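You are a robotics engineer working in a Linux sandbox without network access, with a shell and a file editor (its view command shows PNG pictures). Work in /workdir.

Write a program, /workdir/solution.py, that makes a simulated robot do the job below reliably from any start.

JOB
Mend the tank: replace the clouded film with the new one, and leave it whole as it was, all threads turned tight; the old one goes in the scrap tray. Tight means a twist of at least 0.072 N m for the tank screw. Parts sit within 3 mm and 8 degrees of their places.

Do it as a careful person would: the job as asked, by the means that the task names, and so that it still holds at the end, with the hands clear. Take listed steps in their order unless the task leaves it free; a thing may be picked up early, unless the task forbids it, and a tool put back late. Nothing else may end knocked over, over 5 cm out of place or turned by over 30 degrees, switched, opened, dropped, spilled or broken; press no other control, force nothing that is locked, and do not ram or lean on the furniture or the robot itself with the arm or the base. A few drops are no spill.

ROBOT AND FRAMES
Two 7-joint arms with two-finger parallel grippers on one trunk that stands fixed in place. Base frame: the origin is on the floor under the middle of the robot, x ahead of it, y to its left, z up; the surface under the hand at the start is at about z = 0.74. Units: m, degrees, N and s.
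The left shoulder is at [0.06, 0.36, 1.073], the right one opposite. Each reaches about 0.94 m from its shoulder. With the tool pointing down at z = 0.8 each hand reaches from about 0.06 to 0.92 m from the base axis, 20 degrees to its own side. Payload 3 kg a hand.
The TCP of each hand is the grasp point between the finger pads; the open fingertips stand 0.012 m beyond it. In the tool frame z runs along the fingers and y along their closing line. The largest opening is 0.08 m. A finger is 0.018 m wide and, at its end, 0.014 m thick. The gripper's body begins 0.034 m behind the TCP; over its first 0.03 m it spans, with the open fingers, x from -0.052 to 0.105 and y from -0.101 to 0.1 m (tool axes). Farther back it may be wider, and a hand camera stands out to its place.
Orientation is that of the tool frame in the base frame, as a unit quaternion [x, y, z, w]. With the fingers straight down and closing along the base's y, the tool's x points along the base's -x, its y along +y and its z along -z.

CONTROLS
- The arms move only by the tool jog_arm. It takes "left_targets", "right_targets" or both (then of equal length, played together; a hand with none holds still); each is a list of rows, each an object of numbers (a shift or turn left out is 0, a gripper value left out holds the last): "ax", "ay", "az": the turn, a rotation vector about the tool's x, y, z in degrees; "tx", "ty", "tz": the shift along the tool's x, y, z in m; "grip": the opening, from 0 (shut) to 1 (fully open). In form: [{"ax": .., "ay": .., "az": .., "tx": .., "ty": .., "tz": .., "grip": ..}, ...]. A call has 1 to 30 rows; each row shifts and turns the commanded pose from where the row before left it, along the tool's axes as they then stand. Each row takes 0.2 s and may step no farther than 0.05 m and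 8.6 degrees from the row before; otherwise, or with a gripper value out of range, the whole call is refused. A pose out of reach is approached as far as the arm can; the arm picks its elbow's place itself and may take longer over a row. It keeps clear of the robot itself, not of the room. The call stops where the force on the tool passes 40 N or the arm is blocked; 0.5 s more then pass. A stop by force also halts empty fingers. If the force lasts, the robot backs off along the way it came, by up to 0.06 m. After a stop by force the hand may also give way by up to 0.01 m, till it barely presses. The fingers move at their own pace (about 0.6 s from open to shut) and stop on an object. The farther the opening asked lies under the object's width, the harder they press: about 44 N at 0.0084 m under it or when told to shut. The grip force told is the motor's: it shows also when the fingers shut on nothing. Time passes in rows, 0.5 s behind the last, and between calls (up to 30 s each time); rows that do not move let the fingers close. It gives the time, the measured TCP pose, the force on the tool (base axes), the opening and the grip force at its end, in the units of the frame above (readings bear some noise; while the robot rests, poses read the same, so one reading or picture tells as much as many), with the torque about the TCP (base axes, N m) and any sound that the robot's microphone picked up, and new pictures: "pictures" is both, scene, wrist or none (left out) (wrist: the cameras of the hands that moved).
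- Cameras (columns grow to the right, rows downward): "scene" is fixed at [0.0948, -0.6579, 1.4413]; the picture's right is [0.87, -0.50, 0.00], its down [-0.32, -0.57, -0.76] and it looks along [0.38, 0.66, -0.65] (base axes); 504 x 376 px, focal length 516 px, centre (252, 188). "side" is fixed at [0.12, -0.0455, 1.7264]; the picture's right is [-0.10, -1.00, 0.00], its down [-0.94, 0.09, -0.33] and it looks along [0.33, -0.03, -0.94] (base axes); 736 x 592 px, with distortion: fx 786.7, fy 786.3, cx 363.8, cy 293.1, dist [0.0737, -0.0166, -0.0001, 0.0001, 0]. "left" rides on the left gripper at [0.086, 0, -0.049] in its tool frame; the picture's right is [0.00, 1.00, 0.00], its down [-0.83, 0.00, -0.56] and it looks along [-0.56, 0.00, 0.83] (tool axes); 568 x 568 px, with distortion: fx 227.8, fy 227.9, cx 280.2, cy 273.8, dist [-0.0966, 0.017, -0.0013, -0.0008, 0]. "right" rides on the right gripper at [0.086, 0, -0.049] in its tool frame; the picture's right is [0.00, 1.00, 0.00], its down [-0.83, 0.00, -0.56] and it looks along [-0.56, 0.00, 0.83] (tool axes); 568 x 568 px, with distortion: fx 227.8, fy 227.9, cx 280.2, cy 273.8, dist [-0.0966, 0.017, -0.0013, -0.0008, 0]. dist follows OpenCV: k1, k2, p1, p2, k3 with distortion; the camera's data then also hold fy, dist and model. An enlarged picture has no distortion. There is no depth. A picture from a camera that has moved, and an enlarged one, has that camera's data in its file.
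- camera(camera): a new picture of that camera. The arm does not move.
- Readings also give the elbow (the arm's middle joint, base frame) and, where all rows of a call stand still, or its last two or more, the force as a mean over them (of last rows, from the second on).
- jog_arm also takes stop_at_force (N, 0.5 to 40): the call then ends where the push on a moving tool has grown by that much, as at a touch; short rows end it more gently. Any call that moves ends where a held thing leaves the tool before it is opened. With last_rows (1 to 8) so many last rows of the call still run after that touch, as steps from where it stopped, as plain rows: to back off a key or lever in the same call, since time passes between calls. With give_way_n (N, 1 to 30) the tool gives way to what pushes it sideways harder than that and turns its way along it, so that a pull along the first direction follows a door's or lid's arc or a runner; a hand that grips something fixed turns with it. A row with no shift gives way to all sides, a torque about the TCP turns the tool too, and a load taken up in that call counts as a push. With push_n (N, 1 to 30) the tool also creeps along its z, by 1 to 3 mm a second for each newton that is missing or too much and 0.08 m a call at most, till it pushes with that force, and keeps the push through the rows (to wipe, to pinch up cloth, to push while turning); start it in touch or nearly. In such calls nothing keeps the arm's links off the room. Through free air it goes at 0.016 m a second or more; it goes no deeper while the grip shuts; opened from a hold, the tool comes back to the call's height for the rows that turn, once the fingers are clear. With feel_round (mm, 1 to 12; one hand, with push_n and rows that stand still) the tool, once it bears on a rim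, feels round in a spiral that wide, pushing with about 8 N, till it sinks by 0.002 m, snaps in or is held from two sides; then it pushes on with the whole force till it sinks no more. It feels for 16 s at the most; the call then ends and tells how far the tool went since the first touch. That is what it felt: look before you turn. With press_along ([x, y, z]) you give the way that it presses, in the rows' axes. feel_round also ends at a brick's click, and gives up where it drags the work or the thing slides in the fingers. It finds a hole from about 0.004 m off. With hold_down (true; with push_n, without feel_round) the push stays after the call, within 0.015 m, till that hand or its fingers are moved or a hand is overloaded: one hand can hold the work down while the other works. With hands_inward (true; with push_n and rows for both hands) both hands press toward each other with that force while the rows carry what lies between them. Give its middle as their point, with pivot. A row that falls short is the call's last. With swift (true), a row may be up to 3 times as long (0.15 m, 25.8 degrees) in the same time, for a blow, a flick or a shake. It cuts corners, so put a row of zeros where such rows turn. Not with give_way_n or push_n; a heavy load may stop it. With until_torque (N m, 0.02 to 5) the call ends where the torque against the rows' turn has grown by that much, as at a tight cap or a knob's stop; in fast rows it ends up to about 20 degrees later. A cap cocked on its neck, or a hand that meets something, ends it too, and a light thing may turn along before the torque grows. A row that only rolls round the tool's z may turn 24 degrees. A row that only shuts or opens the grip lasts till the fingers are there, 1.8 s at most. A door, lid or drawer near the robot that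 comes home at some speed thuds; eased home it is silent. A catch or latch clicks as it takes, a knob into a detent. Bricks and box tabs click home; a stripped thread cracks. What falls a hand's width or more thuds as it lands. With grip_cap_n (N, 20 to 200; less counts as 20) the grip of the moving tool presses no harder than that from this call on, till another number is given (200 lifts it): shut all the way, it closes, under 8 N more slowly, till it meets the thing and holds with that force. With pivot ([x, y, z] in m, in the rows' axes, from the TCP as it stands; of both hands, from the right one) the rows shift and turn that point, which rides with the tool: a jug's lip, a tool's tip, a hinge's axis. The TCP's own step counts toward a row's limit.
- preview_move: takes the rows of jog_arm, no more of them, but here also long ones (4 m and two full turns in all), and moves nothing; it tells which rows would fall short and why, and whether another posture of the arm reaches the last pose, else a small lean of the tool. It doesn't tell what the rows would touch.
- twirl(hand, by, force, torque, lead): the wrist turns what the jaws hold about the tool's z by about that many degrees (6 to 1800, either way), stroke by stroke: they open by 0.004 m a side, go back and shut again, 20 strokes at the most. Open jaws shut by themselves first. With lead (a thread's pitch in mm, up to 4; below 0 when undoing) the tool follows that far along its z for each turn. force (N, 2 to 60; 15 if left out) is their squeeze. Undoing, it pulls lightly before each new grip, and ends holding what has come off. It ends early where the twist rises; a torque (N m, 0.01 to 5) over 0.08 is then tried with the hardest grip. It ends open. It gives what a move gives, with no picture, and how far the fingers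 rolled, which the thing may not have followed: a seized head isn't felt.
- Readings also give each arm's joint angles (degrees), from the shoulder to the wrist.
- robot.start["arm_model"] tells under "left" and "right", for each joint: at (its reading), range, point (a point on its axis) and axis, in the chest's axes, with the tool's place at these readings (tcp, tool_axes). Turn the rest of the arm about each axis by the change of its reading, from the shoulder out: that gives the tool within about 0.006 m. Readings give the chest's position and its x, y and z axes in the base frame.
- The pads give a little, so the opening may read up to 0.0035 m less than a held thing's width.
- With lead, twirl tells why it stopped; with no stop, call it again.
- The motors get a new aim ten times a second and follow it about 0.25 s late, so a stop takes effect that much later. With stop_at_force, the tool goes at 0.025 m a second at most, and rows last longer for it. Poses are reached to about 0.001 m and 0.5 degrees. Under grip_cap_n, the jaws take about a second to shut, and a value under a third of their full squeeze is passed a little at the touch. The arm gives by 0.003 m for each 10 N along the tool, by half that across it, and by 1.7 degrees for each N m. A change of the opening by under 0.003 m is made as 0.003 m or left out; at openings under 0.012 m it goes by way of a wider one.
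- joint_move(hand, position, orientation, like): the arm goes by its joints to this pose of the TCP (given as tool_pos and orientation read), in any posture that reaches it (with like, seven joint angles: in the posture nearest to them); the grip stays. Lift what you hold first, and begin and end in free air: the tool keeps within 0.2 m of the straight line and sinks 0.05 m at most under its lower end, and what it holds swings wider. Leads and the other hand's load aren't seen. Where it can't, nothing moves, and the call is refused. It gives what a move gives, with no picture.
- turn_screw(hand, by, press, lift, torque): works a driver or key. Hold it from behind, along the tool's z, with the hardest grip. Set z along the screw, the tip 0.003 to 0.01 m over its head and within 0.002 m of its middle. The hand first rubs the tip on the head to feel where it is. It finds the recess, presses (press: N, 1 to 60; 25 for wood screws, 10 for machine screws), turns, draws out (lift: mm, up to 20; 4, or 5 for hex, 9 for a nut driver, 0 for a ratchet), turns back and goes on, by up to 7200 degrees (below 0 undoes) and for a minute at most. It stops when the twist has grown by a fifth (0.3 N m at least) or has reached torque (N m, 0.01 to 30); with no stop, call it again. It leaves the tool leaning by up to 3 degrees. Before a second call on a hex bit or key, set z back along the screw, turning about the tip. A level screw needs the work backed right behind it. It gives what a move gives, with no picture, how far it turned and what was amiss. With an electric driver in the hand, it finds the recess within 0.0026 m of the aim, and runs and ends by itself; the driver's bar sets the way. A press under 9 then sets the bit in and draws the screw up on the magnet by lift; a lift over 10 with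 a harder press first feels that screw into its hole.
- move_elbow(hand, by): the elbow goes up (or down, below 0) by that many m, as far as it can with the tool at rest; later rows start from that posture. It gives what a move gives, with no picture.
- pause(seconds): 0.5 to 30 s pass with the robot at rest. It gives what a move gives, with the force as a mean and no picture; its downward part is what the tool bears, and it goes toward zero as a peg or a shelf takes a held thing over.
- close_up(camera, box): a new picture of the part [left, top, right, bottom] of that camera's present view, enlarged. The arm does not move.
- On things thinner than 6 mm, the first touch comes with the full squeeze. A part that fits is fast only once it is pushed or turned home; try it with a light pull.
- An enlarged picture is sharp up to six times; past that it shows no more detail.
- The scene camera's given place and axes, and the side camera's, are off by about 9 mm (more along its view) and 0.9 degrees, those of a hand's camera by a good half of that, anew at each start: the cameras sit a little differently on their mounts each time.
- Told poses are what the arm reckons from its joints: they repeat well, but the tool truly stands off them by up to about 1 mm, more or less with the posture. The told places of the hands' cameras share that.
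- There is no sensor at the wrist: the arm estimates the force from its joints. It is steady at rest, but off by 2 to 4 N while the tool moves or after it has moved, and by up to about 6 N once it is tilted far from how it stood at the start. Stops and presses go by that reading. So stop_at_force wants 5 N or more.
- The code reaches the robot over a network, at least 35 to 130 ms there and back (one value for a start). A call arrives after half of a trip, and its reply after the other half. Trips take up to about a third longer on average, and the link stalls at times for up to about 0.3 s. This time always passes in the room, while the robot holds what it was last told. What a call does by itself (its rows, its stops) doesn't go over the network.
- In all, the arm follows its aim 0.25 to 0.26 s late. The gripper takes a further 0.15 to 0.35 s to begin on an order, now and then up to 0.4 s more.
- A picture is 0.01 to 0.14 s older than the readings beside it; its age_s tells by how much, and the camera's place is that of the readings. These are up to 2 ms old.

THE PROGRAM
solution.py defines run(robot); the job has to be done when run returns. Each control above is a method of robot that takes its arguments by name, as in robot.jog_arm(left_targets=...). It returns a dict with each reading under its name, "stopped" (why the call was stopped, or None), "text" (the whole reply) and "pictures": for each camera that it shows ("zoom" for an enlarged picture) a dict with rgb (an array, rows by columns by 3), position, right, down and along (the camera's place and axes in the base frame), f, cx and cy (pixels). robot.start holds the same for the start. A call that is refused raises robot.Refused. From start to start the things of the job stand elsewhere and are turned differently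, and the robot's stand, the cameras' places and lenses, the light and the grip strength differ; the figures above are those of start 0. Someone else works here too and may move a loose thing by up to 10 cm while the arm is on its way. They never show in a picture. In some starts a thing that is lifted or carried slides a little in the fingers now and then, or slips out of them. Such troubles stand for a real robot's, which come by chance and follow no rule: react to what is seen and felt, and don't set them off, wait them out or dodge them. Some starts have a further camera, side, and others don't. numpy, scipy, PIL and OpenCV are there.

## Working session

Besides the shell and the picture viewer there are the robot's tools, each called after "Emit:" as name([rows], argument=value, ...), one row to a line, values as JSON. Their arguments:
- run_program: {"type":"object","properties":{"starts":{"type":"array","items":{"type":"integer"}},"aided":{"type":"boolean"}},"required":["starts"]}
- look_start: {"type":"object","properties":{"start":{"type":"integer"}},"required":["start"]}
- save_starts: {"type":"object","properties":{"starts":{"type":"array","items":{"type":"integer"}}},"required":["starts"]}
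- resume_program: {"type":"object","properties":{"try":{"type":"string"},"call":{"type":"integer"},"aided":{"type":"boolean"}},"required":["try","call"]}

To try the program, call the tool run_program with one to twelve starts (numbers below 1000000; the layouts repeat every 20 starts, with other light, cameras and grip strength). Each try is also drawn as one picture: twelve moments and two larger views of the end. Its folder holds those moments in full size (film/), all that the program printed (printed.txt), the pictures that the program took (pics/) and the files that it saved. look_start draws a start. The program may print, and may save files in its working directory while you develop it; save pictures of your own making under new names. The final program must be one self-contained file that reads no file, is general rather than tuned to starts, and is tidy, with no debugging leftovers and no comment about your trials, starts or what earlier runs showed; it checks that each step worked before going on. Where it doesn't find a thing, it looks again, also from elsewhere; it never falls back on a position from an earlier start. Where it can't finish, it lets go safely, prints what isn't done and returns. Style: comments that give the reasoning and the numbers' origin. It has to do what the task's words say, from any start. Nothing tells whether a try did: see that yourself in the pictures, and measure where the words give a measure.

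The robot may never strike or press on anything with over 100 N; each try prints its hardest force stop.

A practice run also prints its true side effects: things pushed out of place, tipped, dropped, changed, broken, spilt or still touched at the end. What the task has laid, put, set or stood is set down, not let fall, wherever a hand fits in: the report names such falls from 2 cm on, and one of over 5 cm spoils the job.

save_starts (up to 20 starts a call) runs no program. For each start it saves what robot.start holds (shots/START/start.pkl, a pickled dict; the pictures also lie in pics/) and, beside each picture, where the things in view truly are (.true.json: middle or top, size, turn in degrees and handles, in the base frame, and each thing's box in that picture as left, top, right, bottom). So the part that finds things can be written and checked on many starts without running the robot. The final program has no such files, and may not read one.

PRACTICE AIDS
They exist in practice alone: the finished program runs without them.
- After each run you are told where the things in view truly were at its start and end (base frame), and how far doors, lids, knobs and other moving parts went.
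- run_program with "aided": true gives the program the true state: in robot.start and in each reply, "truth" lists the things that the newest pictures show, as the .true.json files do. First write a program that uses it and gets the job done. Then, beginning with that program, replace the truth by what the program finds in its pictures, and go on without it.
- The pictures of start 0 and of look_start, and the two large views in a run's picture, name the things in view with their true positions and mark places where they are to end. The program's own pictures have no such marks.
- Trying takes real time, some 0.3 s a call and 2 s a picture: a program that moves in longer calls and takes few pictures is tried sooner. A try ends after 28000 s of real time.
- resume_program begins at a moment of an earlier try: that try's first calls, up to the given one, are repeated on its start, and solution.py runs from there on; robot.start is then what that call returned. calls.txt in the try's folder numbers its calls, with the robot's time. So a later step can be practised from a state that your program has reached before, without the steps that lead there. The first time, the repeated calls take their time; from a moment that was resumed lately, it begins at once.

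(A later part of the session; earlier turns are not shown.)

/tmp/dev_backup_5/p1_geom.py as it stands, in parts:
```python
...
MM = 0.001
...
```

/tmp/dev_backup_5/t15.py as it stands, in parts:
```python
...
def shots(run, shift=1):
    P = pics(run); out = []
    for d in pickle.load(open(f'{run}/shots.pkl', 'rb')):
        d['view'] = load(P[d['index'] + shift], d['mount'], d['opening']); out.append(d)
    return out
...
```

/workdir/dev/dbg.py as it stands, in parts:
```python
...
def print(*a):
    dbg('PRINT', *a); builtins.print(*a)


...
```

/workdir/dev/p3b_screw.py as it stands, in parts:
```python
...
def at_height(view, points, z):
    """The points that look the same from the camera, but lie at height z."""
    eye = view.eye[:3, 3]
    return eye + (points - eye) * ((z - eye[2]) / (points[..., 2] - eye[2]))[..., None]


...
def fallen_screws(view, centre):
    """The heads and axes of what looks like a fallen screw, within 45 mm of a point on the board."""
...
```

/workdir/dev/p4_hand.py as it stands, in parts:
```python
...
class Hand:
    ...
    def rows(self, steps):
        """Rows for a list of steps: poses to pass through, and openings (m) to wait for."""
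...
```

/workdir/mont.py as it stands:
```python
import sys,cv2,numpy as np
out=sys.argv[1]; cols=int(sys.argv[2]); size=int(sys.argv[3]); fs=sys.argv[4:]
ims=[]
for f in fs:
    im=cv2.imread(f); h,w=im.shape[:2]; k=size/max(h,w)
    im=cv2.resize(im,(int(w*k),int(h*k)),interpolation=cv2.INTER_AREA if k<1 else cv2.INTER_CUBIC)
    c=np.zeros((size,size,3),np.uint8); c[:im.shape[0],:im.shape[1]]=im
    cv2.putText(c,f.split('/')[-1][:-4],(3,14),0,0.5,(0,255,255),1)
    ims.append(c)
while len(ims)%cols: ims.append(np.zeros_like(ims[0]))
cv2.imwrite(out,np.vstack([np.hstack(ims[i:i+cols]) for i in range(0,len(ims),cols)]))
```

```bash
cd /workdir && sed -n 330,730p dev/p5_job.py
```

```text
        hand = self.left
        G = upright(head, MID_STROKE) @ inv(IN_HAND)
        hand.grip(SCREW_GAPE)
        hand.fly(raised(G, 12 * MM))
        if not hand.reach(G) or not hand.holds(HEAD_D, hand.grip(0)):
            raise Trouble('the fingers missed a screw')
        self.carry_screw(raised(G, STRIP_H + 5 * MM), step=4 * MM)

    def keep_screw(self):
        self.last_held = self.left.pose[:3, 3]
        if not self.left.holds(HEAD_D, self.left.opening):
            raise Trouble('a screw is no longer held by its head')

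    def carry_screw(self, *poses, **options):
        arrived = self.left.go(*poses, **options)
        self.keep_screw()
        if not arrived:
            raise Trouble('a screw was held back')

    def carry_across(self, end, height):
        """Take the held screw up to `height` at least, across, and down to the end pose."""
        height = max(height, self.left.aim[2, 3])
        self.carry_screw(*(raised(M, height - M[2, 3]) for M in (self.left.aim, end)), end, step=0.025)

    def see_screw(self):
        hand = self.left
        held = held_screw(hand.view(carry(hand.pose, [(0, 0, HEAD_IN_HAND), (0, 0, 20 * MM)])))
        if held is None:
            raise Trouble('a screw is not seen in the fingers')
        return held

    def straighten_screw(self, held):
        """Swing a screw that points away from the camera into line with the fingers, against the tank's side.

        The hand leans so that the tip meets the wall at 40 degrees or more, and then comes upright
        over the wall's edge.  The head rises meanwhile, so that the tip needn't slide far."""
        if held[0, 2] > 0 or held[0, 3] > 3 * MM:
            raise Trouble('a screw lies badly in the fingers')
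        edge = self.tank @ pose((0, HALF_W, RING_UP if self.over_tank(self.ring) else FILM_H))
        start, *way = (upright(carry(edge, (0, out * MM, up * MM)), heading(edge) - 90) @ pose(R=rot('y', pitch))
                       @ pose(-held[:3, 3]) for out, up, pitch in ((20, 8, 33), (9, 10.5, 33), (2, 11, 0), (12, 11, 0)))
        self.carry_across(start, SCREW_CARRY_Z)
        self.carry_screw(*way, step=1.5 * MM, pivot=held[:3, 3], stop_at_force=12)

    def feed_screw(self, mouth, depth):
        """Carry the held screw to a hole, and feed it in until it stands on the bottom, `depth` down."""
        hand = self.left
        hole = upright(mouth + (0, 0, SCREW_TIP), MID_STROKE)          # a screw with its tip in the mouth
        over = raised(hole, 5 * MM) @ inv(IN_HAND)
        height = over[2, 3] + 12 * MM                                  # over the other screws' heads
        self.carry_across(over, height)

        def press(place, start, end):
            """How deep the tip gets; the arm gives way with 3 N a millimetre."""
            hand.go(*(raised(place, -z) @ inv(held) for z in (start, end)), step=2 * MM)
            self.keep_screw()
            dbg('TAP', tap, 'aim %.1f' % (end * 1000), 'got %.2f' % ((hole[2, 3] - (hand.pose @ held)[2, 3]) * 1000))  #DBG
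            return hole[2, 3] - (hand.pose @ held)[2, 3]
        for tap in TAPS:
            held = self.see_screw()
            if tilt(held) > 15:
                self.straighten_screw(held)
                self.carry_across(over, SCREW_CARRY_Z)
                held = self.see_screw()
            if tilt(held) > 15:
                raise Trouble('a screw does not swing into line')
            place = hole @ pose(np.multiply(tap, 1.1 * MM))
            # A tip that meets the rim either stops the hand or swings aside.
            if press(place, -3 * MM, 3 * MM) > 1.4 * MM and angle_between(self.see_screw(), held) < 7:
                break
            self.carry_screw(raised(hand.aim, 8 * MM), step=4 * MM)
        else:
            raise Trouble('a screw does not go into its hole')
        # On through the film, whose hole may lie a little aside.  A screw that is let fall the last
        # bit can bounce out again, so it is held until it stands on the bottom.
        for tap in TAPS:
            if press(place @ pose(np.multiply(tap, 0.7 * MM)), 6.5 * MM, depth + 1.5 * MM) > depth - 1.2 * MM:
                break
        else:
            raise Trouble('a screw does not go down')
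        hand.grip(SCREW_GAPE)
        hand.fly(upright(mouth + (0, 0, TIP + 30 * MM), MID_STROKE))
        if self.head_in(mouth, depth) is None:
            raise Trouble('a screw did not stay in its hole')

    def bring_screw(self, i, target, source=None):
        """See to it that a screw stands in the target hole: from the source, or from where it fell."""
        mouth, depth = target(i)
        if self.head_in(mouth, depth) is None:
            head = None if source is None else self.head_in(*source(i))
            try:
                if head is None:
                    self.take_fallen_screw()
                else:
                    self.take_screw(head)
                self.feed_screw(mouth, depth)
            except Trouble:
                self.set_aside()
                raise
        return mouth

    # -- fallen screws -------------------------------------------------------
    def set_aside(self):
        """Lay a screw that is still in the fingers where there is room to take it anew.

        The hand turns so that one that pointed toward the camera can next be taken from its other end."""
        hand = self.left
        if hand.loaded:
            spot = upright((*carry(self.tank, SPARE)[:2], SCREW_CARRY_Z), 30)
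            if hand.go(raised(hand.aim, SCREW_CARRY_Z - hand.aim[2, 3]), step=4 * MM, stop_at_force=15):
                hand.go(spot, step=0.025)
            self.last_held = hand.pose[:3, 3]
            hand.let_go(hand.opening + 8 * MM)

    def look_down(self, points, side):
        """A close-up of points on the board, from where the camera would be with the hand over them at yaw `side`.

        The hand itself keeps to what the wrist can turn, and away from the leaflet, the trunk and the other arm."""
        yaw = np.clip(self.left.yaw(upright((0, 0, 0), side)), -170, 30)
        place = np.mean(points, 0) + (upright((0, 0, 0), side) - upright((0, 0, 0), yaw))[:3, :3] @ CAMERA[:3, 3]
        x, y = np.clip(place[:2] - self.tank[:2, 3], (-0.2, -0.12), (0.02, 0.35)) + self.tank[:2, 3]
        self.left.travel(upright((x, y, SEARCH_Z), yaw), SEARCH_Z)
        return self.left.view(points)

    def measure_screw(self, view, head, axis):
        """The head and axis of a screw seen in one picture, from two more; None if they show no screw.

        They are taken from the head's side if possible: its recess is crisp, while from the tip's
        side the screw is easily mistaken for its shadow."""
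        ray = at_height(view, head, np.arange(TABLE_Z, BODY_TOP + RING_UP + 20 * MM, 0.7 * MM))
        across = unit(np.cross(axis, ray[-1] - ray[0]))
        ways = Rotation.from_rotvec(np.radians(np.arange(-45, 46, 9))[:, None] * across).apply(axis)    # all look alike
        way = np.degrees(np.arctan2(axis[1], axis[0])) if abs(axis[2]) < 0.8 else -50
        eyes, heads, tips = [], [], []
        for turn in (50, -50, 130, -130):
            view = self.look_down(ray, way + turn)
            keep(view, 'side', ray=ray, ways=ways)  #DBG
            fit = free_screw(view, glitter_map(view, head), np.repeat(ray, len(ways), 0), np.tile(ways, (len(ray), 1)))
            if fit:
                eyes.append(view.eye[:3, 3])
                heads.append(fit[1])
                tips.append(fit[1] + SCREW_TIP * fit[2])
            if len(eyes) == 2:
                (head, miss), (tip, _) = meeting_point(eyes, heads), meeting_point(eyes, tips)
                dbg('MEASURED', len(eyes), head * 1000, unit(tip - head), 'miss %.2f length %.1f' % (miss * 1000, np.linalg.norm(tip - head) * 1000))  #DBG
                axis = unit(tip - head)
                floor = BOARD_Z if self.over_board(head) else TABLE_Z
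                head[2] = max(head[2], floor + HEAD_D / 2)
                return (head, axis) if miss < 2 * MM else None
        return None

    def over_board(self, point, verge=0.0):
        x, y, _ = carry(inv(self.tank), point)
        return abs(x) < 0.33 + verge and -0.095 - verge < y < 0.235 + verge

    def find_fallen_screw(self):
        """Search the board patch by patch, outward from where a screw was last held; then from another side."""
        self.left.grip(0.08)
        placed = [carry(self.ring, (*xy, SCREW_TIP - self.ring_depth())) for xy in SCREW_XY]
        if self.strip is not None:
            placed += [carry(self.strip, (*xy, SCREW_TIP - STRIP_H)) for xy in SOCKET_XY]
        placed = np.array(placed)
        for yaw, shift in ((0, 0), (-90, 35 * MM)):
            offsets = square(0.63, 0.07) + (shift, shift, 0)
            for offset in sorted(offsets, key=np.linalg.norm):
                centre = offset + (*self.last_held[:2], BOARD_Z + 4 * MM)
                if not self.over_board(centre, 0.04) or centre[1] < self.tank[1, 3] - 0.22:
                    continue
                view = self.look_down(centre + corners(35 * MM, 35 * MM), yaw)
                keep(view, 'tile', centre=centre)  #DBG
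                for head, axis in fallen_screws(view, centre):
                    if np.linalg.norm(at_height(view, head, placed[:, 2]) - placed, axis=1).min() > 5 * MM:
                        screw = self.measure_screw(view, head, axis)
                        if screw:
                            return screw
        raise Lost('a screw is nowhere in sight')

    def highest(self, points):
        """The height of the tallest known thing at these points."""
        def within(M, half):
            return (np.abs(carry(inv(M), points)[:, :2]) < half).all(1)
        outline = within(self.tank, (HALF_L, HALF_W))
        tops = [(BODY_TOP + FILM_H, outline),
                (BODY_TOP + FILM_H + TAB_TOP, within(self.tank, (TAB_X + TAB_T, TAB_HALF_W)) & ~outline),
                (self.ring[2, 3], within(self.ring, (HALF_L, HALF_W)) & ~within(self.ring, WINDOW))]
        if self.strip is not None:
            tops.append((BOARD_Z + STRIP_H, within(self.strip, STRIP_HALF)))
        return max([TABLE_Z] + [z for z, there in tops if there.any()])

    def screw_grips(self, head, axis):
        """Ways to grip a fallen screw with the fingers down, best first: the hand's poses and the gapes.

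        A lying screw can be fed only if it is held by the head and points away from the camera.  The other
        grips serve to move it; those square to the board fit along any wall, whichever way the screw lies."""
        way = np.degrees(np.arctan2(axis[1], axis[0]))
        middle = np.array([*(head + 7.6 * MM * axis)[:2], head[2]])
        if axis[2] < -0.9:
            choices, point, gape = [], head, 18 * MM
        else:
            choices, point, gape = [(head, way, 0, 18 * MM), (head, way + 180, 0, 18 * MM)], middle, 28 * MM
        choices += [(point, heading(self.tank) - turn, shift * MM, gape) for shift in (0, 6, -6) for turn in (180, 90)]
        for point, yaw, shift, gape in choices:
            G = upright(point, yaw) @ pose((shift, 0, -HEAD_IN_HAND - 0.5 * MM))
            fingertips = carry(G, square(1, 0.25) * (9.5 * MM, gape / 2 + 14.5 * MM, 0) + (0, 0, TIP))
            if -190 < self.left.yaw(G) < 45 and self.highest(fingertips) < head[2] - MM and not self.near_screwdriver(G):
                yield G, gape

    def take_fallen_screw(self):
        hand = self.left
        head, axis = self.find_fallen_screw()
        self.last_held = head
        if axis[2] > 0.8:
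            # One that stands on its head is pushed over, toward the free field.
            push = 20 * MM * unit((carry(self.tank, SPARE) - head) * (1, 1, 0) + (MM, 0, 0))
            start, end = (upright(head + (0, 0, TIP + 12 * MM) + k * push, MID_STROKE) for k in (-1.2, -0.1))
            hand.grip(0)
            hand.travel(raised(start, 25 * MM), SEARCH_Z)
            if hand.reach(start):
                hand.go(end, step=3 * MM, stop_at_force=7)
            raise Trouble('a screw stood on its head')
        for G, gape in self.screw_grips(head, axis):
            hand.grip(gape)
            hand.travel(raised(G, 15 * MM if head[2] > BODY_TOP else 30 * MM), SCREW_CARRY_Z + 30 * MM)
            if hand.reach(G) and hand.pose[2, 3] < G[2, 3] + 1.5 * MM:
                hand.grip(0)
                self.carry_screw(raised(G, SCREW_CARRY_Z - G[2, 3]), step=6 * MM, stop_at_force=15)
                return
            hand.fly(raised(hand.aim, 20 * MM))
        raise Trouble('the fingers find no room around a screw')

    # -- driving screws in ---------------------------------------------------
    def start_screw(self, i):
        """Drive a screw in to about 0.6 mm short of home, so that the ring can still settle."""
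        spot = self.bring_screw(i, self.ring_hole, self.socket)
        rise = self.rise(i, spot, THREAD)
        if rise < -1.5 * MM:
            raise Trouble('a screw is missing')
        if rise > 1.5 * MM:
            self.turn_screw(i, spot, min(rise - 0.5 * MM, 2.65 * MM) / PITCH)
            if self.rise(i, spot, 1 * MM) > 1.5 * MM:
                raise Trouble('a screw does not take its thread')

    def tighten_screw(self, i):
        """Turn a screw home, prove the twist at the wrist, and go on until the pads slip."""
        hand = self.left
        spot = self.over_screw(i)
        self.turn_screw(i, spot, max(self.rise(i, spot, 0.5 * MM), 0) / PITCH + 0.4)
        if abs(self.rise(i, spot, 0)) > 0.5 * MM:
            raise Trouble('a screw is not home')
        hand.run(self.regrip(self.at_head(i, spot, MID_STROKE)))
        squeeze = hand.reading('grasp_force')
        hand.reply = hand.robot.twirl(hand=hand.side, by=360, force=60, torque=TIGHT, lead=PITCH / MM)
        hand.aim = hand.pose
        reason = hand.reply['stopped']
        dbg('TORQUE', i, reason, hand.reply['fingers rolled'], 'squeeze', squeeze)  #DBG
        self.leave_screw()
        # The pads slip at 0.1 to 0.2 N m, by the grip's strength; that adds a safe margin.
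        self.turn_screw(i, spot, 0.6)
        if squeeze < 28:
            self.twist_down(i, spot)
        if 'torque' not in (reason or ''):
            raise Trouble('a screw is not tight yet')

    def twist_down(self, i, spot):
        """Twist the shut fingertips on a head under 30 N, which gives more than a weak grip does."""
        hand = self.left
        top = upright((*spot[:2], self.head_z[i] - 1 * MM), MID_STROKE + 30)
        above = raised(top, 8 * MM)
        hand.run(hand.line(hand.aim, above) + [0.0] + hand.line(above, top, step=2 * MM))
        hand.run([top] * 8 + hand.line(top, upright(top[:3, 3], MID_STROKE - 30), turn=6), push_n=30)
        hand.aim = hand.pose
        hand.fly(raised(hand.aim, 15 * MM))
        self.leave_screw()

    def each_screw(self, step):
        """Do a step for every screw, crosswise; one that fails doesn't keep the others from it."""
        failed = None
        for i in range(len(SCREW_XY)):
            for attempt in range(ATTEMPTS):
                try:
                    step(i)
                    break
                except Trouble as trouble:
                    print(f'{trouble}; trying again')
                    self.left.let_go(SCREW_GAPE)
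                    if attempt == ATTEMPTS - 1 or isinstance(trouble, Lost):
                        failed = trouble
                        break
        if failed:
            raise failed

    # -- the steps -----------------------------------------------------------
    def get_ready(self):
        self.find_tank()
        self.left.rest(self.tank[1, 3])
        self.calibrate(self.right)
        self.right.rest(self.tank[1, 3])
        self.calibrate(self.left)

    def undo_screws(self):
        self.each_screw(self.undo_screw)

    def park_ring(self):
        """The loose screws hang in the ring and come along; on the board they stand up in it."""
        self.tank = raised(level(self.ring), -RING_UP)
        spot = self.tank @ pose(PARKING)
        spot[2, 3] = BOARD_Z + RING_H

        def find_goal(M, grip, attempt):
            if attempt and self.sits(M, RING_UP):
                self.each_screw(self.loosen_screw)
            return spot
        self.ring = facing(self.move(self.left, RING, self.ring, find_goal,
                                     lambda M: gap(facing(M, spot), spot) < 15 * MM), spot)
        # A screw that had jumped out could lie on the film, so they are counted before that is moved.
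        self.last_held = spot[:3, 3]
        self.each_screw(lambda i: self.bring_screw(i, self.ring_hole))

    def scrap_old_film(self):
        hand = self.right
        self.left.rest(self.tank[1, 3])
        tray = self.tank @ pose((-0.2, 0.03, 0))

        def find_goal(*_):
            nonlocal tray
            tray = level(facing(self.search(hand, TRAY, tray[:3, 3]), HALF_TURN))
            return tray @ pose((3 * MM, 0, TRAY_FLOOR + FILM_H - TRAY_H))

        def is_home(M):
            find_goal()
            inside = carry(inv(tray) @ M, corners(TAB_X, HALF_W))
            return (np.abs(inside[:, :2]) < TRAY_HALF).all() and inside[:, 2].max() < -8 * MM
        self.move(hand, OLD_FILM, raised(self.tank, FILM_H), find_goal, is_home)
        hand.rest(self.tank[1, 3])

    def fit_new_film(self):
        hand = self.left

        def find_goal(M, grip, attempt):
            if not self.over_tank(M):
                hand.grip(NEW_FILM.gape)
                self.measure_tank(BODY, 0, raised(grip, FILM_H))
            return raised(self.tank, FILM_H)
        film = self.search(hand, NEW_FILM, self.tank[:3, 3] + (-0.05, 0.22, 0))
        self.move(hand, NEW_FILM, film, find_goal, lambda M: self.sits(M, FILM_H), level(film))

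    def stow_screws(self):
        """Screws that hang in the ring would land on the film and be pushed out, so they wait in the strip."""
        self.left.grip(0.08)
        self.strip = facing(self.search(self.left, STRIP, self.tank[:3, 3] + (-0.15, 0.2, 0)), self.tank)
        self.each_screw(lambda i: self.bring_screw(i, self.socket, self.ring_hole))

    def refit_ring(self):
        def find_goal(M, grip, attempt):
            if not self.over_tank(M):
                self.measure_tank(NEW_FILM, FILM_H, raised(grip, RING_H))
            return raised(self.tank, RING_UP)
        ring = self.move(self.left, RING, self.ring, find_goal, lambda M: self.sits(M, RING_UP), level(self.ring))
        self.ring = facing(ring, self.tank)

    def return_screws(self):
        self.each_screw(lambda i: self.bring_screw(i, self.ring_hole, self.socket))

    def start_screws(self):
        self.each_screw(self.start_screw)

    def tighten_screws(self):
        self.each_screw(self.tighten_screw)

    def clear_hands(self):
        for hand in (self.left, self.right):
            if hand.reading('grasp_force') > 10:
                hand.let_go(hand.opening + 8 * MM)
            hand.rest(0.0 if self.tank is None else self.tank[1, 3])


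def run(robot):
    robot = Counted(robot)  #DBG
    job = Job(robot)
    steps = [(job.get_ready, 'find the tank'), (job.undo_screws, 'undo the screws'),
             (job.park_ring, 'take the clamp ring off'), (job.scrap_old_film, 'put the clouded film in the tray'),
             (job.fit_new_film, 'fit the new film'), (job.stow_screws, 'take the screws out of the ring'),
             (job.refit_ring, 'put the clamp ring back'), (job.return_screws, 'put the screws back'),
             (job.start_screws, 'drive the screws in'), (job.tighten_screws, 'tighten the screws')]
    for i, (step, _) in enumerate(steps):
        dbg('STEP', _); save(job, step.__name__)  #DBG
        try:
            step()
        except (Trouble, robot.Refused) as trouble:
            print(f'Stopped: {trouble}. Not done: {", ".join(name for _, name in steps[i:])}.')
            break
    else:
        print('The tank is mended.')
    try:
        job.clear_hands()
    except (Trouble, robot.Refused) as trouble:
        print(f'The hands may not be clear: {trouble}.')
```

Emit:
resume_program(try="026_start30", call=314, aided=true)

```text
start 30: the program ran to its end; ended at 1924 s after 885 calls; force stops 0; side effects: none; picture: runs/035_start30/film.png
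truly, at the start (base frame, m): film middle [0.513, 0.386, 0.766], turned -170.0 degrees; blue clamp ring middle [0.53, 0.125, 0.782], turned -90.0 degrees; tank screw middle [0.483, 0.175, 0.78], turned -90.0 degrees; tank screw middle [0.483, 0.075, 0.78], turned -90.0 degrees; tank screw middle [0.577, 0.175, 0.78], turned -90.0 degrees; tank screw middle [0.577, 0.075, 0.78], turned -90.0 degrees; clouded film middle [0.53, 0.125, 0.783], turned -90.0 degrees; scrap tray top [0.5, -0.105, 0.753], turned 90.0 degrees; resin tank leaflet middle [0.754, 0.112, 0.873], turned -89.0 degrees; scrap tray middle [0.5, -0.105, 0.76], turned -90.0 degrees; resin tank body middle [0.53, 0.125, 0.769], turned -90.0 degrees; stubby screwdriver middle [0.335, -0.042, 0.797], turned 95.0 degrees; resin tank parts board middle [0.46, 0.125, 0.759], turned -90.0 degrees; folded teal t-shirt middle [0.477, 0.641, 0.769], turned -89.0 degrees; folded teal t-shirt middle [0.494, 0.646, 0.749], turned -91.0 degrees; teal work t-shirt middle [0.799, 0.515, 0.781], its own corners (two of the hem, then the upper outer ends) [[0.843, 0.651, 0.742], [0.817, 0.515, 0.741], [0.722, 0.601, 0.743], [0.878, 0.585, 0.741]], the middle of its top edge [0.79, 0.376, 0.749], 13% lying open
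truly, at the end (base frame, m): film middle [0.532, 0.124, 0.783], turned 90.0 degrees; blue clamp ring middle [0.532, 0.124, 0.782], turned -90.0 degrees; tank screw middle [0.55, 0.137, 0.786], turned -152.0 degrees; tank screw middle [0.485, 0.074, 0.784], turned -8.0 degrees; tank screw middle [0.579, 0.174, 0.784], turned -125.0 degrees; tank screw middle [0.579, 0.074, 0.784], turned 101.0 degrees; clouded film middle [0.499, -0.106, 0.761], turned 0.0 degrees; scrap tray top [0.501, -0.104, 0.753], turned 90.0 degrees; resin tank body middle [0.532, 0.124, 0.769], turned -90.0 degrees; resin tank parts board middle [0.461, 0.124, 0.759], turned -90.0 degrees; stubby screwdriver middle [0.336, -0.042, 0.797], turned 95.0 degrees; scrap tray middle [0.501, -0.104, 0.76], turned -90.0 degrees; resin tank leaflet middle [0.754, 0.112, 0.873], turned -89.0 degrees
a screw stood on its head
a screw stood on its head
a screw is nowhere in sight
screw 1 is in after 1 attempts
a screw is no longer held by its head
screw 2 is in after 2 attempts
a screw lies badly in the fingers
screw 3 is in after 2 attempts
```

```bash
cd /workdir && cat R && ./R 035_start30 314 600 | cut -c1-200 | head -150
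```

```text
#!/bin/bash
# R run [from to]: recovery log
grep -E "STEP|PRINT|SCREW|MEASURED|stopped|truth" runs/$1/log.txt | awk -v a=${2:-0} -v b=${3:-99999} '{n=substr($1,2)+0; if(n>=a && n<=b) print}' | sed -E "s/ +/ /g; s/\[ /[/g; s/ \]/]/g; s/'//g; s/\((film|bluecl|clouded|resint),[^)]*\),?//g; s/tanksc,//g; s/err \[[^]]*\] //; s/M \[[^]]*\] //; s/F \[[^]]*\] //; s/\{stop_at_force[^}]*\} //; s/\(the readings.*//; s/head \[[^]]*\] axis \[[^]]*\] //; s/\{stopped: \"?stopped in row [0-9]+ \(left hand\): the force on the tool//; s/as much as was asked.*/asked/" | grep -v "truth \[\]" | cut -c1-170
[316 614] truth [([0.345,0.39,0.758],-143.0,0),([0.346,0.288,0.758],-140.0,0),([0.345,0.322,0.758],-47.0,0),([0.346,0.358,0.758],-135.0,0),]
[316 614] STEP drop 0 (0.0, 0.02, 12)
[331 633] truth [([0.548,0.139,0.786],-151.0,180)]
[479 833] MEASURED 2 [530.89 203.37 786.21] [-0.05 0.01 1.] miss 0.03 length 3.5
[483 842] PRINT a screw stood on its head
```

```bash
cd /workdir && grep -E "STEP|PRINT|MEASURED|truth|FREE" runs/035_start30/log.txt | awk '{n=substr($1,2)+0; if(n>=314 && n<=790) print}' | sed -E "s/ +/ /g" | grep -v "shine 0\.[0-4]" | grep -v "shine -" | cut -c1-190 | head -80; ls runs/035_start30 | head -30; ls runs/035_start30/pics | wc -l
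```

```text
[316 614] truth [(film,[0.531,0.125,0.783],90.0,0),(bluecl,[0.531,0.124,0.782],-90.0,0),(tanksc,[0.345,0.39,0.758],-143.0,0),(tanksc,[0.346,0.288,0.758],-140.0,0),(tanksc,[0.345,0.322,0.758]
[316 614] STEP drop 0 (0.0, 0.02, 12)
[331 633] truth [(tanksc,[0.548,0.139,0.786],-151.0,180)]
[342 646] FREE score 0.15 shine 0.60 head [567.93 137.99 753.97] axis [ 0.09 -0.08 0.99]
[345 649] FREE score 0.17 shine 0.58 head [562.9 138.03 755.33] axis [ 0.08 -0.08 0.99]
[363 674] FREE score 0.14 shine 0.58 head [469.36 210.16 751.11] axis [-0.19 0.05 0.98]
[396 718] FREE score 0.22 shine 0.71 head [346.25 288.1 766.39] axis [-0.01 0.03 -1. ]
[396 718] FREE score 0.23 shine 0.86 head [343.59 288.08 776.78] axis [-0.16 -0.05 0.99]
[396 718] FREE score 0.20 shine 0.88 head [346.34 322.92 764.41] axis [ 0.02 0.22 -0.98]
[396 718] FREE score 0.15 shine 0.53 head [341.23 316.63 786.13] axis [ 0.08 0.05 -1. ]
[429 764] FREE score 0.22 shine 0.65 head [346.12 321.22 763.53] axis [ 0.06 -0.02 -1. ]
[429 764] FREE score 0.28 shine 0.67 head [342.64 324.8 776.22] axis [-0.16 0.14 0.98]
[429 764] FREE score 0.21 shine 0.84 head [346.08 357.61 766.16] axis [ 0.04 0.13 -0.99]
[429 764] FREE score 0.21 shine 0.82 head [343.14 357.52 777.3 ] axis [-0.14 -0.1 0.99]
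[432 768] FREE score 0.24 shine 0.96 head [351.62 288.44 759.07] axis [ 0.17 0.01 -0.99]
[432 768] FREE score 0.19 shine 0.88 head [330.01 287.42 792.36] axis [ 0.27 -0. -0.96]
[432 768] FREE score 0.20 shine 0.87 head [351.53 324.34 758.53] axis [ 0.19 0.09 -0.98]
[432 768] FREE score 0.18 shine 0.93 head [331.83 316.48 788.88] axis [ 0.25 0.15 -0.96]
[451 792] FREE score 0.19 shine 0.93 head [350.95 319.46 759.24] axis [ 0.18 -0.03 -0.98]
[451 792] FREE score 0.13 shine 0.89 head [330.39 326.99 790.77] axis [ 0.29 -0.12 -0.95]
[451 792] FREE score 0.25 shine 0.97 head [350.54 357.29 760.23] axis [ 0.18 -0.01 -0.98]
[451 792] FREE score 0.23 shine 0.97 head [332.88 356.57 787.65] axis [ 0.27 -0.02 -0.96]
[451 792] FREE score 0.30 shine 0.53 head [303.84 360.84 751.56] axis [0.02 0.01 1. ]
[472 821] FREE score 0.38 shine 0.72 head [525.92 189.68 754.04] axis [0.13 0.27 0.95]
[472 821] FREE score 0.33 shine 0.86 head [530.02 200.18 777.54] axis [0.09 0.31 0.95]
[475 827] FREE score 0.23 shine 0.79 head [533.23 203.52 782.44] axis [-0.45 -0.02 0.89]
[479 833] FREE score 0.37 shine 0.88 head [529.96 198.34 777.52] axis [0.07 0.41 0.91]
[479 833] MEASURED 2 [530.89 203.37 786.21] [-0.05 0.01 1. ] miss 0.03 length 3.5
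[483 842] PRINT a screw stood on its head
[508 872] FREE score 0.18 shine 0.64 head [573.87 139.16 762.21] axis [-0.06 0. -1. ]
[511 876] FREE score 0.10 shine 0.54 head [471.51 210.7 747.14] axis [-0.18 -0.03 0.98]
[517 885] FREE score 0.19 shine 0.57 head [564.04 140.14 753.34] axis [ 0.11 -0.09 0.99]
[544 920] FREE score 0.23 shine 0.68 head [346.13 288.28 766.33] axis [ 0. 0.05 -1. ]
[544 920] FREE score 0.23 shine 0.69 head [343.31 287.42 777.27] axis [-0.12 -0.13 0.98]
[553 932] FREE score 0.21 shine 0.64 head [345.6 322.15 766.77] axis [ 0.1 0.04 -0.99]
[553 932] FREE score 0.25 shine 0.59 head [342.58 324.05 777.72] axis [-0.17 0.09 0.98]
[553 932] FREE score 0.23 shine 0.76 head [345.5 357.1 768.65] axis [ 0.03 -0.03 -1. ]
[553 932] FREE score 0.24 shine 0.85 head [343.41 356.94 776.17] axis [-0.15 -0.13 0.98]
[579 967] FREE score 0.23 shine 0.91 head [349.58 288.55 761.58] axis [ 0.17 0.03 -0.99]
[579 967] FREE score 0.23 shine 0.86 head [332.13 285.73 788.74] axis [ 0.25 0.08 -0.97]
[591 984] FREE score 0.22 shine 0.94 head [348.45 321.23 762.65] axis [ 0.21 -0.06 -0.98]
[591 984] FREE score 0.16 shine 0.93 head [330.96 325. 789.66] axis [ 0.28 -0.02 -0.96]
[591 984] FREE score 0.24 shine 0.96 head [351.16 358.1 759.24] axis [ 0.18 0.02 -0.98]
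[591 984] FREE score 0.24 shine 0.94 head [330.98 354.8 790.55] axis [ 0.28 0.01 -0.96]
[591 984] FREE score 0.33 shine 0.58 head [294.92 358.55 780.15] axis [-0.05 -0.11 0.99]
[642 1062] FREE score 0.38 shine 0.71 head [525.03 191.35 750.68] axis [0.13 0.19 0.97]
[642 1062] FREE score 0.35 shine 0.78 head [529.84 200.8 778.9 ] axis [0.1 0.26 0.96]
[645 1068] FREE score 0.23 shine 0.88 head [535.12 203.38 780.06] axis [-0.48 -0.01 0.88]
[648 1074] FREE score 0.35 shine 0.86 head [530.12 199.58 780.16] axis [0.08 0.43 0.9 ]
[648 1074] MEASURED 2 [530.83 203.24 786.63] [-0.04 0.01 1. ] miss 0.06 length 2.8
[652 1083] PRINT a screw stood on its head
[680 1116] FREE score 0.10 shine 0.55 head [471.44 210.88 745.48] axis [-0.13 -0.04 0.99]
[686 1124] FREE score 0.19 shine 0.58 head [562.79 140.38 755.65] axis [ 0.07 -0.08 0.99]
[689 1128] FREE score 0.02 shine 0.51 head [484.24 222.8 751.51] axis [-0.34 -0.9 -0.28]
[713 1159] FREE score 0.22 shine 0.93 head [346.62 288.61 764.11] axis [ 0.07 0.19 -0.98]
[713 1159] FREE score 0.21 shine 0.71 head [342.67 287. 779.58] axis [-0.12 -0.13 0.98]
[722 1171] FREE score 0.21 shine 0.63 head [345.56 322.14 767.45] axis [ 0.09 0.04 -0.99]
[722 1171] FREE score 0.27 shine 0.67 head [342.93 323.81 777.31] axis [-0.16 0.1 0.98]
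[722 1171] FREE score 0.23 shine 0.79 head [345.62 357.12 768.54] axis [-0. 0.01 -1. ]
[722 1171] FREE score 0.26 shine 0.86 head [342.32 356. 781.91] axis [-0.15 -0.14 0.98]
[746 1204] FREE score 0.22 shine 0.92 head [350.39 288.7 761.08] axis [ 0.17 0.04 -0.98]
[746 1204] FREE score 0.18 shine 0.87 head [330.17 285.71 792.31] axis [ 0.28 0.02 -0.96]
[758 1221] FREE score 0.19 shine 0.92 head [349.29 320.97 761.6 ] axis [ 0.19 -0.06 -0.98]
[758 1221] FREE score 0.17 shine 0.89 head [332.17 324.79 788.04] axis [ 0.28 -0.07 -0.96]
[758 1221] FREE score 0.24 shine 0.92 head [350.94 357.83 759.76] axis [ 0.19 0.01 -0.98]
[758 1221] FREE score 0.24 shine 0.88 head [331.22 354.81 790.44] axis [ 0.27 0.01 -0.96]
[758 1221] FREE score 0.30 shine 0.55 head [303.41 360.56 752.92] axis [ 0.03 -0.05 1. ]
[758 1221] FREE score 0.32 shine 0.56 head [294.92 358.45 780.63] axis [-0.04 -0.11 0.99]
calls.txt
film
film.png
fit_1000_free.jpg
fit_1003_free.jpg
fit_1011_screw.jpg
fit_1016_screw.jpg
fit_1019_screw.jpg
fit_1024_screw.jpg
fit_1027_screw_strip.jpg
fit_1029_screw.jpg
fit_1039_clamp_ring.jpg
fit_1041_screw.jpg
fit_1044_screw_strip.jpg
fit_1046_screw.jpg
fit_1050_free.jpg
fit_1053_free.jpg
fit_1056_free.jpg
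fit_1071_clamp_ring.jpg
fit_1073_screw.jpg
fit_1076_screw_strip.jpg
fit_1078_screw.jpg
fit_1082_free.jpg
fit_1085_free.jpg
fit_1088_free.jpg
fit_1096_screw.jpg
fit_1101_screw.jpg
fit_1104_screw.jpg
fit_1109_screw.jpg
fit_1112_screw_strip.jpg
534
```

```bash
cd /workdir && ls runs/035_start30/fit_3[345]*; python mont.py v/a.png 3 480 runs/035_start30/fit_342_free.jpg runs/035_start30/fit_345_free.jpg runs/035_start30/fit_508_free.jpg runs/035_start30/fit_517_free.jpg runs/035_start30/fit_475_free.jpg runs/035_start30/fit_479_free.jpg; cat dev/t15.py
```

```text
runs/035_start30/fit_331_clamp_ring.jpg
runs/035_start30/fit_333_screw.jpg
runs/035_start30/fit_336_screw_strip.jpg
runs/035_start30/fit_338_screw.jpg
runs/035_start30/fit_342_free.jpg
runs/035_start30/fit_345_free.jpg
exec(open('/workdir/dev/off.py').read())
def shots(run, shift=1):
    P = pics(run); out = []
    for d in pickle.load(open(f'{run}/shots.pkl', 'rb')):
        d['view'] = load(P[d['index'] + shift], d['mount'], d['opening']); out.append(d)
    return out
if __name__ == '__main__':
    D = shots('runs/031_start25')
    for d in D:
        print(d['tag'], [(t['centre'], t['yaw'], t['tilt']) for t in d['truth']] if d['tag'] == 'sweep' else '', d['view'].rgb.shape)
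    sheet('v/a.png', [d['view'].rgb[:, :, ::-1].astype(np.uint8) for d in D if d['tag'] == 'sweep'] + [d['view'].rgb[:, :, ::-1].astype(np.uint8) for d in D if d['tag'] != 'sweep'][:4], 4, 460)
```

View /workdir/v/a.png

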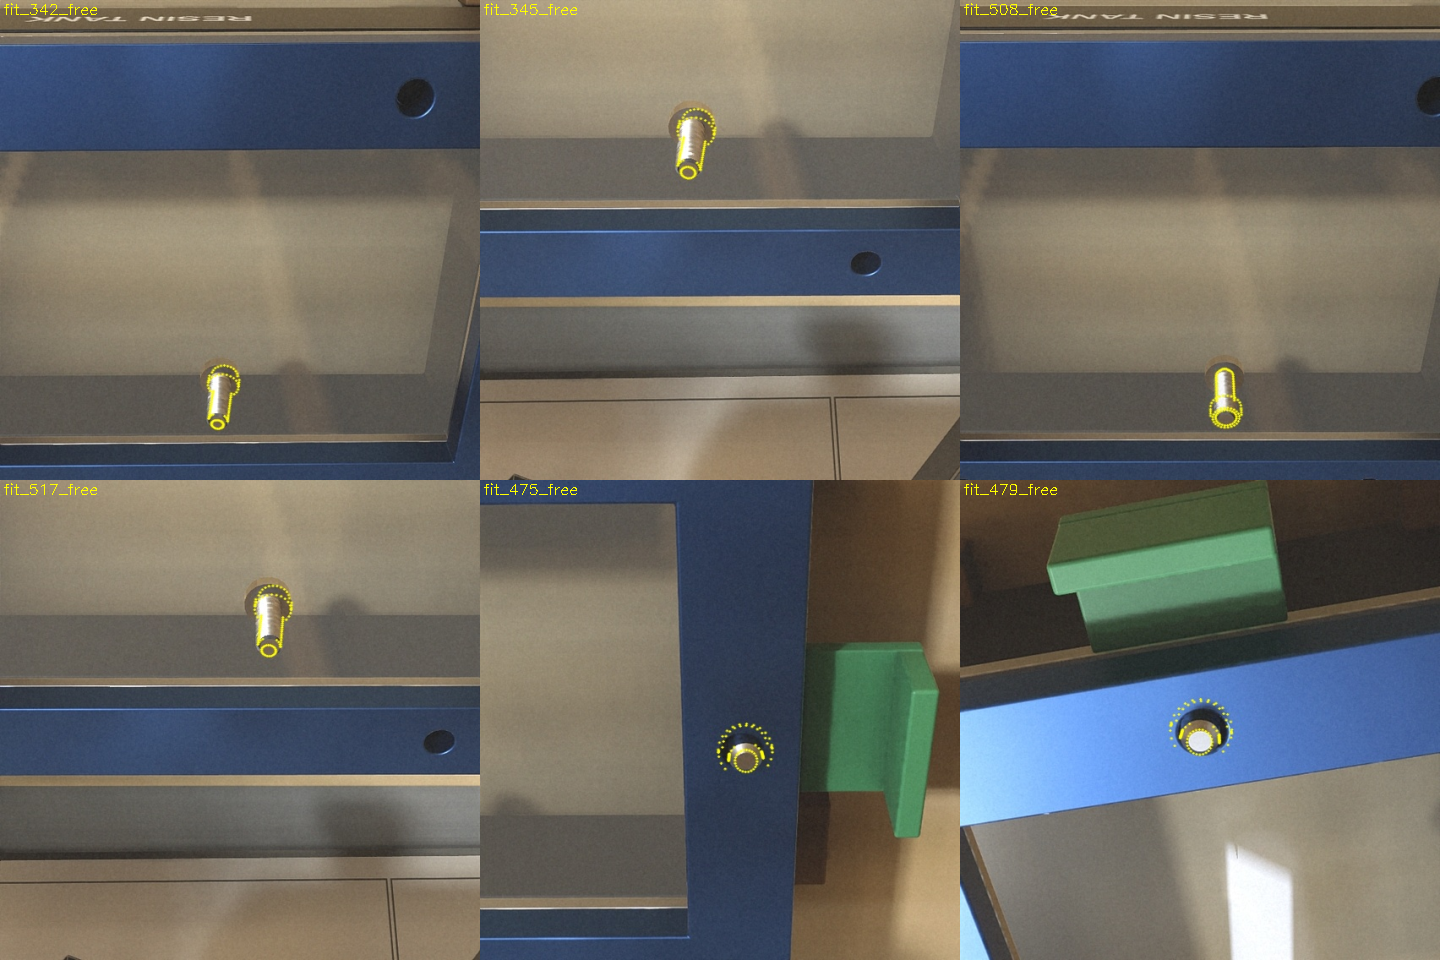

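```bash
cd /workdir && cat dev/off.py | head -40; cat dev/t21.py | head -60; ls runs | tail -22
```

```text
import json, glob, sys, time, os
for f in ('p1_geom','p2_fit','p3_find','p3b_screw'):
    if os.path.exists(f'/workdir/dev/{f}.py'): exec(open(f'/workdir/dev/{f}.py').read())
np.set_printoptions(precision=2, suppress=True, linewidth=200)
def load(f, mount=None, opening=0.08):
    p = json.load(open(f[:-4] + '.json')); p['rgb'] = cv2.imread(f)[:, :, ::-1]
    return View(p, mount, opening)
def truths(s):
    th = {}
    for f in glob.glob(f'/workdir/shots/{s % 20}/pics/*.true.json'):
        for t in json.load(open(f))['things']:
            if 'centre' in t: th[t['name']] = t
    return th
def draw(v, model, M, k=1):
    im = cv2.resize(np.ascontiguousarray(v.rgb[:, :, ::-1].astype(np.uint8)), None, fx=k, fy=k, interpolation=cv2.INTER_CUBIC)
    rows = np.array(model.rows); P = carry(M, rows[:, :3])
    sight = carry(inv(M), v.eye[:3, 3]) - rows[:, :3]
    f1, f2 = (sight * rows[:, 6:9]).sum(1) > 0, (sight * rows[:, 9:12]).sum(1) > 0
    use = ((f1 != f2) if model.hue else (f1 | f2)) & v.shows(P)
    for u in (v.project(P[use]) + .5) * k - .5: cv2.circle(im, tuple(np.round(u * 16).astype(int)), 12, (0, 255, 255), -1, cv2.LINE_AA, 4)
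    return im
def sheet(name, ims, cols, size=None):
    if size: ims = [cv2.resize(i, (size, size), interpolation=cv2.INTER_AREA) for i in ims]
    ims = list(ims)
    while len(ims) % cols: ims.append(np.zeros_like(ims[0]))
    cv2.imwrite(name, np.vstack([np.hstack(ims[i:i+cols]) for i in range(0, len(ims), cols)]))
def vec(M): return np.r_[M[:3, 3] * 1000, Rotation.from_matrix(M[:3, :3]).as_rotvec(degrees=True)]

import pickle
def pics(run): return [f for f in sorted(glob.glob(f'{run}/pics/*.png'), key=lambda f: int(os.path.basename(f).split('_')[0])) if not os.path.basename(f).startswith('000')]
def fits(run):
    out = []; P = pics(run)
    for k, d in enumerate(pickle.load(open(f'{run}/fits.pkl', 'rb'))):
        d['file'] = P[d.get('index', k + 1)]
        d['view'] = load(d['file'], d['mount'], d['opening']); out.append(d)
    return out
exec(open('/workdir/dev/t15.py').read().split("if __name__")[0])
def dbg_screw(view, head, axis, score, held=None, mouth=None): print('  %.2f' % score, vec(held) if held is not None else (head - mouth) * 1000)
run = 'runs/033_start25'; P = pics(run); mount = pickle.load(open(f'{run}/shots.pkl', 'rb'))[0]['mount']
import re
n = 0
for f in P:
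    v = load(f, mount, 0.008)
    # in-hand close-ups look at the fingertips
    u = v.project(carry(v.tool, (0, 0, 0.014)))
    if 'zoom' in f and np.linalg.norm(u - 284) < 30: print(os.path.basename(f), end=''); held_screw(v)
for run in ('runs/031_start25', 'runs/030_start30'):
  for d in shots(run):
    if d['tag'] == 'sweep': continue
    print(d['tag'], end=''); standing_screw(d['view'], d['mouth'], 0.0119 if 'ring' in d['tag'] else STRIP_H)
025_start31
026_start20
026_start21
026_start22
026_start23
026_start24
026_start25
026_start26
026_start27
026_start28
026_start29
026_start30
026_start32
027_start30
028_start30
029_start30
030_start30
031_start25
032_start25
033_start25
034_start30
035_start30
```

```bash
cd /workdir && cat > dev/t22.py <<'EOF'
exec(open('/workdir/dev/t15.py').read().split("if __name__")[0])
LOG = []
def dbg_free(view, head, axis, score, shine): LOG.append((score, shine, head, axis, view))
from multiprocessing import Pool
def work(a):
    run, k = a
    d = ALL[run][k]; LOG.clear()
    out = list(fallen_screws(d['view'], d['centre']))
    v = d['view']; rows = []
    for score, shine, head, axis, _ in LOG:
        mid = head + 7 * MM * axis
        near = min([(np.linalg.norm(at_height(v, mid, t['centre'][2]) - t['centre']), t['tilt']) for t in d['truth']] or [(1, 0)])
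        rows.append((run[5:8], d['call'], score, shine, head * 1000, axis, near[0] * 1000, near[1]))
    return rows
ALL = {r: [d for d in shots(r) if d['tag'] == 'tile'] for r in sys.argv[1:]}
jobs = [(r, k) for r in ALL for k in range(len(ALL[r]))]
print(len(jobs), os.cpu_count())
with Pool(os.cpu_count()) as p: R = sum(p.map(work, jobs), [])
pickle.dump(R, open('/tmp/R.pkl', 'wb'))
for r in R:
    if (r[6] < 7 and r[7] > 5) or (r[6] >= 7 and r[3] > 0.55): print(r[0], r[1], 'score %.2f shine %.2f' % r[2:4], r[4], r[5], 'near %.1f tilt %d' % r[6:8])
EOF
time OMP_NUM_THREADS=1 python dev/t22.py runs/035_start30 runs/034_start30 2>&1 | cut -c1-150 | head -90
```

```text
201 2
035 342 score 0.15 shine 0.60 [567.93 137.99 753.97] [ 0.09 -0.08  0.99] near 1.2 tilt 180
035 342 score 0.22 shine 0.41 [545.54 138.44 782.57] [-0.03 -0.01  1.  ] near 0.8 tilt 180
035 345 score 0.17 shine 0.58 [562.9  138.03 755.33] [ 0.08 -0.08  0.99] near 1.1 tilt 180
035 345 score 0.27 shine 0.29 [545.22 138.38 784.  ] [-0.03  0.    1.  ] near 0.9 tilt 180
035 363 score 0.14 shine 0.58 [469.36 210.16 751.11] [-0.19  0.05  0.98] near 120.0 tilt 180
035 472 score 0.38 shine 0.72 [525.92 189.68 754.04] [0.13 0.27 0.95] near 65.9 tilt 180
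035 472 score 0.33 shine 0.86 [530.02 200.18 777.54] [0.09 0.31 0.95] near 66.4 tilt 180
035 508 score 0.18 shine 0.64 [573.87 139.16 762.21] [-0.06  0.   -1.  ] near 1.9 tilt 180
035 508 score 0.18 shine 0.34 [546.58 137.91 781.05] [-0.01 -0.    1.  ] near 1.0 tilt 180
035 517 score 0.19 shine 0.57 [564.04 140.14 753.34] [ 0.11 -0.09  0.99] near 1.3 tilt 180
035 517 score 0.26 shine 0.27 [545.48 137.8  783.83] [-0.01 -0.    1.  ] near 1.1 tilt 180
035 591 score 0.33 shine 0.58 [294.92 358.55 780.15] [-0.05 -0.11  0.99] near 41.6 tilt 0
035 642 score 0.38 shine 0.71 [525.03 191.35 750.68] [0.13 0.19 0.97] near 65.8 tilt 180
035 642 score 0.35 shine 0.78 [529.84 200.8  778.9 ] [0.1  0.26 0.96] near 66.1 tilt 180
035 677 score 0.15 shine 0.42 [568.99 139.05 751.36] [0.15 0.   0.99] near 1.2 tilt 180
035 677 score 0.19 shine 0.40 [546.14 138.04 781.68] [-0.02 -0.01  1.  ] near 0.9 tilt 180
035 686 score 0.19 shine 0.58 [562.79 140.38 755.65] [ 0.07 -0.08  0.99] near 0.8 tilt 180
035 686 score 0.26 shine 0.15 [545.22 138.04 783.6 ] [-0.02 -0.    1.  ] near 0.8 tilt 180
035 758 score 0.32 shine 0.56 [294.92 358.45 780.63] [-0.04 -0.11  0.99] near 41.4 tilt 0
035 807 score 0.40 shine 0.67 [524.7  191.23 751.32] [0.14 0.22 0.97] near 66.0 tilt 180
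035 807 score 0.34 shine 0.65 [529.32 200.8  777.37] [0.05 0.29 0.96] near 67.0 tilt 180
035 825 score 0.21 shine 0.73 [536.78 195.55 765.68] [ 0.22 -0.25 -0.94] near 66.4 tilt 180
035 852 score 0.19 shine 0.56 [546.72 129.99 755.95] [0.01 0.01 1.  ] near 1.8 tilt 180
035 852 score 0.28 shine 0.52 [548.44 140.38 785.42] [-0.01  0.    1.  ] near 0.6 tilt 180
035 855 score 0.06 shine 0.58 [478.86 216.94 751.47] [-0.78 -0.62  0.02] near 127.8 tilt 180
035 882 score 0.19 shine 0.55 [526.77  31.69 758.63] [ 0.01  0.07 -1.  ] near 92.3 tilt 180
035 954 score 0.12 shine 0.57 [309.34 418.27 749.01] [-0.27 -0.96 -0.01] near 69.8 tilt 0
035 966 score 0.15 shine 0.58 [310.41 419.69 752.51] [ 0.07 -1.   -0.03] near 68.1 tilt 0
035 997 score 0.17 shine 0.89 [571.87  98.13 757.89] [-0.96 -0.04 -0.26] near 2.8 tilt 80
035 997 score 0.21 shine 0.89 [557.34  99.7  778.62] [-1.   -0.07 -0.04] near 1.4 tilt 80
035 997 score 0.20 shine 0.56 [562.95 145.82 754.49] [ 0.11 -0.03  0.99] near 0.8 tilt 180
035 997 score 0.27 shine 0.33 [546.17 137.33 782.75] [-0.03 -0.01  1.  ] near 0.8 tilt 180
035 1050 score 0.24 shine 0.86 [456.47 138.92 754.19] [-0.11 -0.96 -0.25] near 0.9 tilt 80
035 1050 score 0.15 shine 0.91 [442.09 137.57 781.54] [ 0.05 -0.89 -0.46] near 0.5 tilt 80
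035 1082 score 0.31 shine 0.83 [382.26 144.44 754.26] [ 0.41 -0.89 -0.17] near 0.7 tilt 80
035 1082 score 0.17 shine 0.80 [371.76 146.92 776.52] [ 0.27 -0.96 -0.05] near 2.3 tilt 80
035 1135 score 0.16 shine 0.86 [384.96 357.76 753.55] [-0.49  0.85 -0.21] near 2.1 tilt 81
035 1135 score 0.06 shine 0.75 [363.74 369.31 777.56] [ 0.72 -0.63 -0.29] near 2.1 tilt 81
035 1170 score 0.17 shine 0.94 [384.31 138.42 754.04] [-0.82 -0.53 -0.23] near 0.8 tilt 81
035 1170 score 0.14 shine 0.81 [370.76 140.71 783.86] [-0.85 -0.53  0.02] near 2.0 tilt 81
034 342 score 0.19 shine 0.93 [446.98 252.48 748.26] [-0.96  0.26 -0.09] near 2.0 tilt 81
034 342 score 0.13 shine 0.79 [417.94 255.85 777.8 ] [-0.02 -0.18  0.98] near 1.4 tilt 81
034 380 score 0.19 shine 0.97 [385.8  138.38 752.77] [-0.82 -0.52 -0.26] near 1.6 tilt 81
034 380 score 0.22 shine 0.83 [373.4  140.4  780.08] [-0.87 -0.47  0.13] near 3.3 tilt 81
034 433 score 0.18 shine 0.84 [576.37 127.11 756.09] [ 0.71 -0.68 -0.19] near 1.0 tilt 81
034 433 score 0.34 shine 0.91 [554.6  129.79 784.01] [ 0.67 -0.72 -0.18] near 0.9 tilt 81
034 492 score 0.22 shine 0.83 [571.01 129.45 758.77] [ 0.72 -0.66 -0.21] near 0.8 tilt 81
034 492 score 0.39 shine 0.86 [555.87 129.53 782.53] [ 0.67 -0.72 -0.16] near 0.8 tilt 81
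034 550 score 0.21 shine 0.75 [573.15 129.7  755.01] [ 0.7  -0.67 -0.24] near 1.3 tilt 81
034 550 score 0.41 shine 0.83 [555.14 129.58 783.53] [ 0.67 -0.72 -0.18] near 0.7 tilt 81
034 609 score 0.22 shine 0.77 [573.71 130.01 754.63] [ 0.69 -0.68 -0.25] near 2.0 tilt 81
034 609 score 0.42 shine 0.84 [555.59 129.67 783.33] [ 0.68 -0.72 -0.17] near 0.5 tilt 81
034 667 score 0.20 shine 0.78 [571.67 129.74 757.48] [ 0.73 -0.66 -0.18] near 1.6 tilt 81
034 667 score 0.39 shine 0.84 [555.96 129.89 782.57] [ 0.67 -0.72 -0.18] near 0.5 tilt 81
034 726 score 0.19 shine 0.70 [573.96 130.13 754.45] [ 0.65 -0.68 -0.34] near 2.5 tilt 81
034 726 score 0.41 shine 0.79 [555.51 129.75 783.28] [ 0.68 -0.72 -0.18] near 0.5 tilt 81
034 797 score 0.21 shine 0.91 [364.59 309.14 755.17] [-0.04  0.97 -0.24] near 1.2 tilt 80
034 797 score 0.24 shine 0.79 [351.53 312.76 780.49] [ 0.08  0.95 -0.31] near 1.0 tilt 80
034 851 score 0.32 shine 0.84 [386.39 148.02 753.53] [ 0.51 -0.84 -0.17] near 0.2 tilt 80
034 851 score 0.19 shine 0.90 [374.78 147.13 775.21] [ 0.56 -0.74 -0.36] near 0.5 tilt 80
034 906 score 0.18 shine 0.78 [452.51 121.64 752.95] [-0.71  0.62 -0.33] near 1.2 tilt 80
034 906 score 0.18 shine 0.65 [431.66 134.36 777.25] [ 0.77 -0.58 -0.24] near 1.3 tilt 80
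034 941 score 0.16 shine 0.96 [391.03 141.11 752.68] [-0.81 -0.52 -0.26] near 1.8 tilt 80
034 941 score 0.19 shine 0.83 [376.87 142.89 781.64] [-0.86 -0.49  0.11] near 3.3 tilt 80
real	1m26.708s
user	2m28.841s
sys	0m1.162s
```

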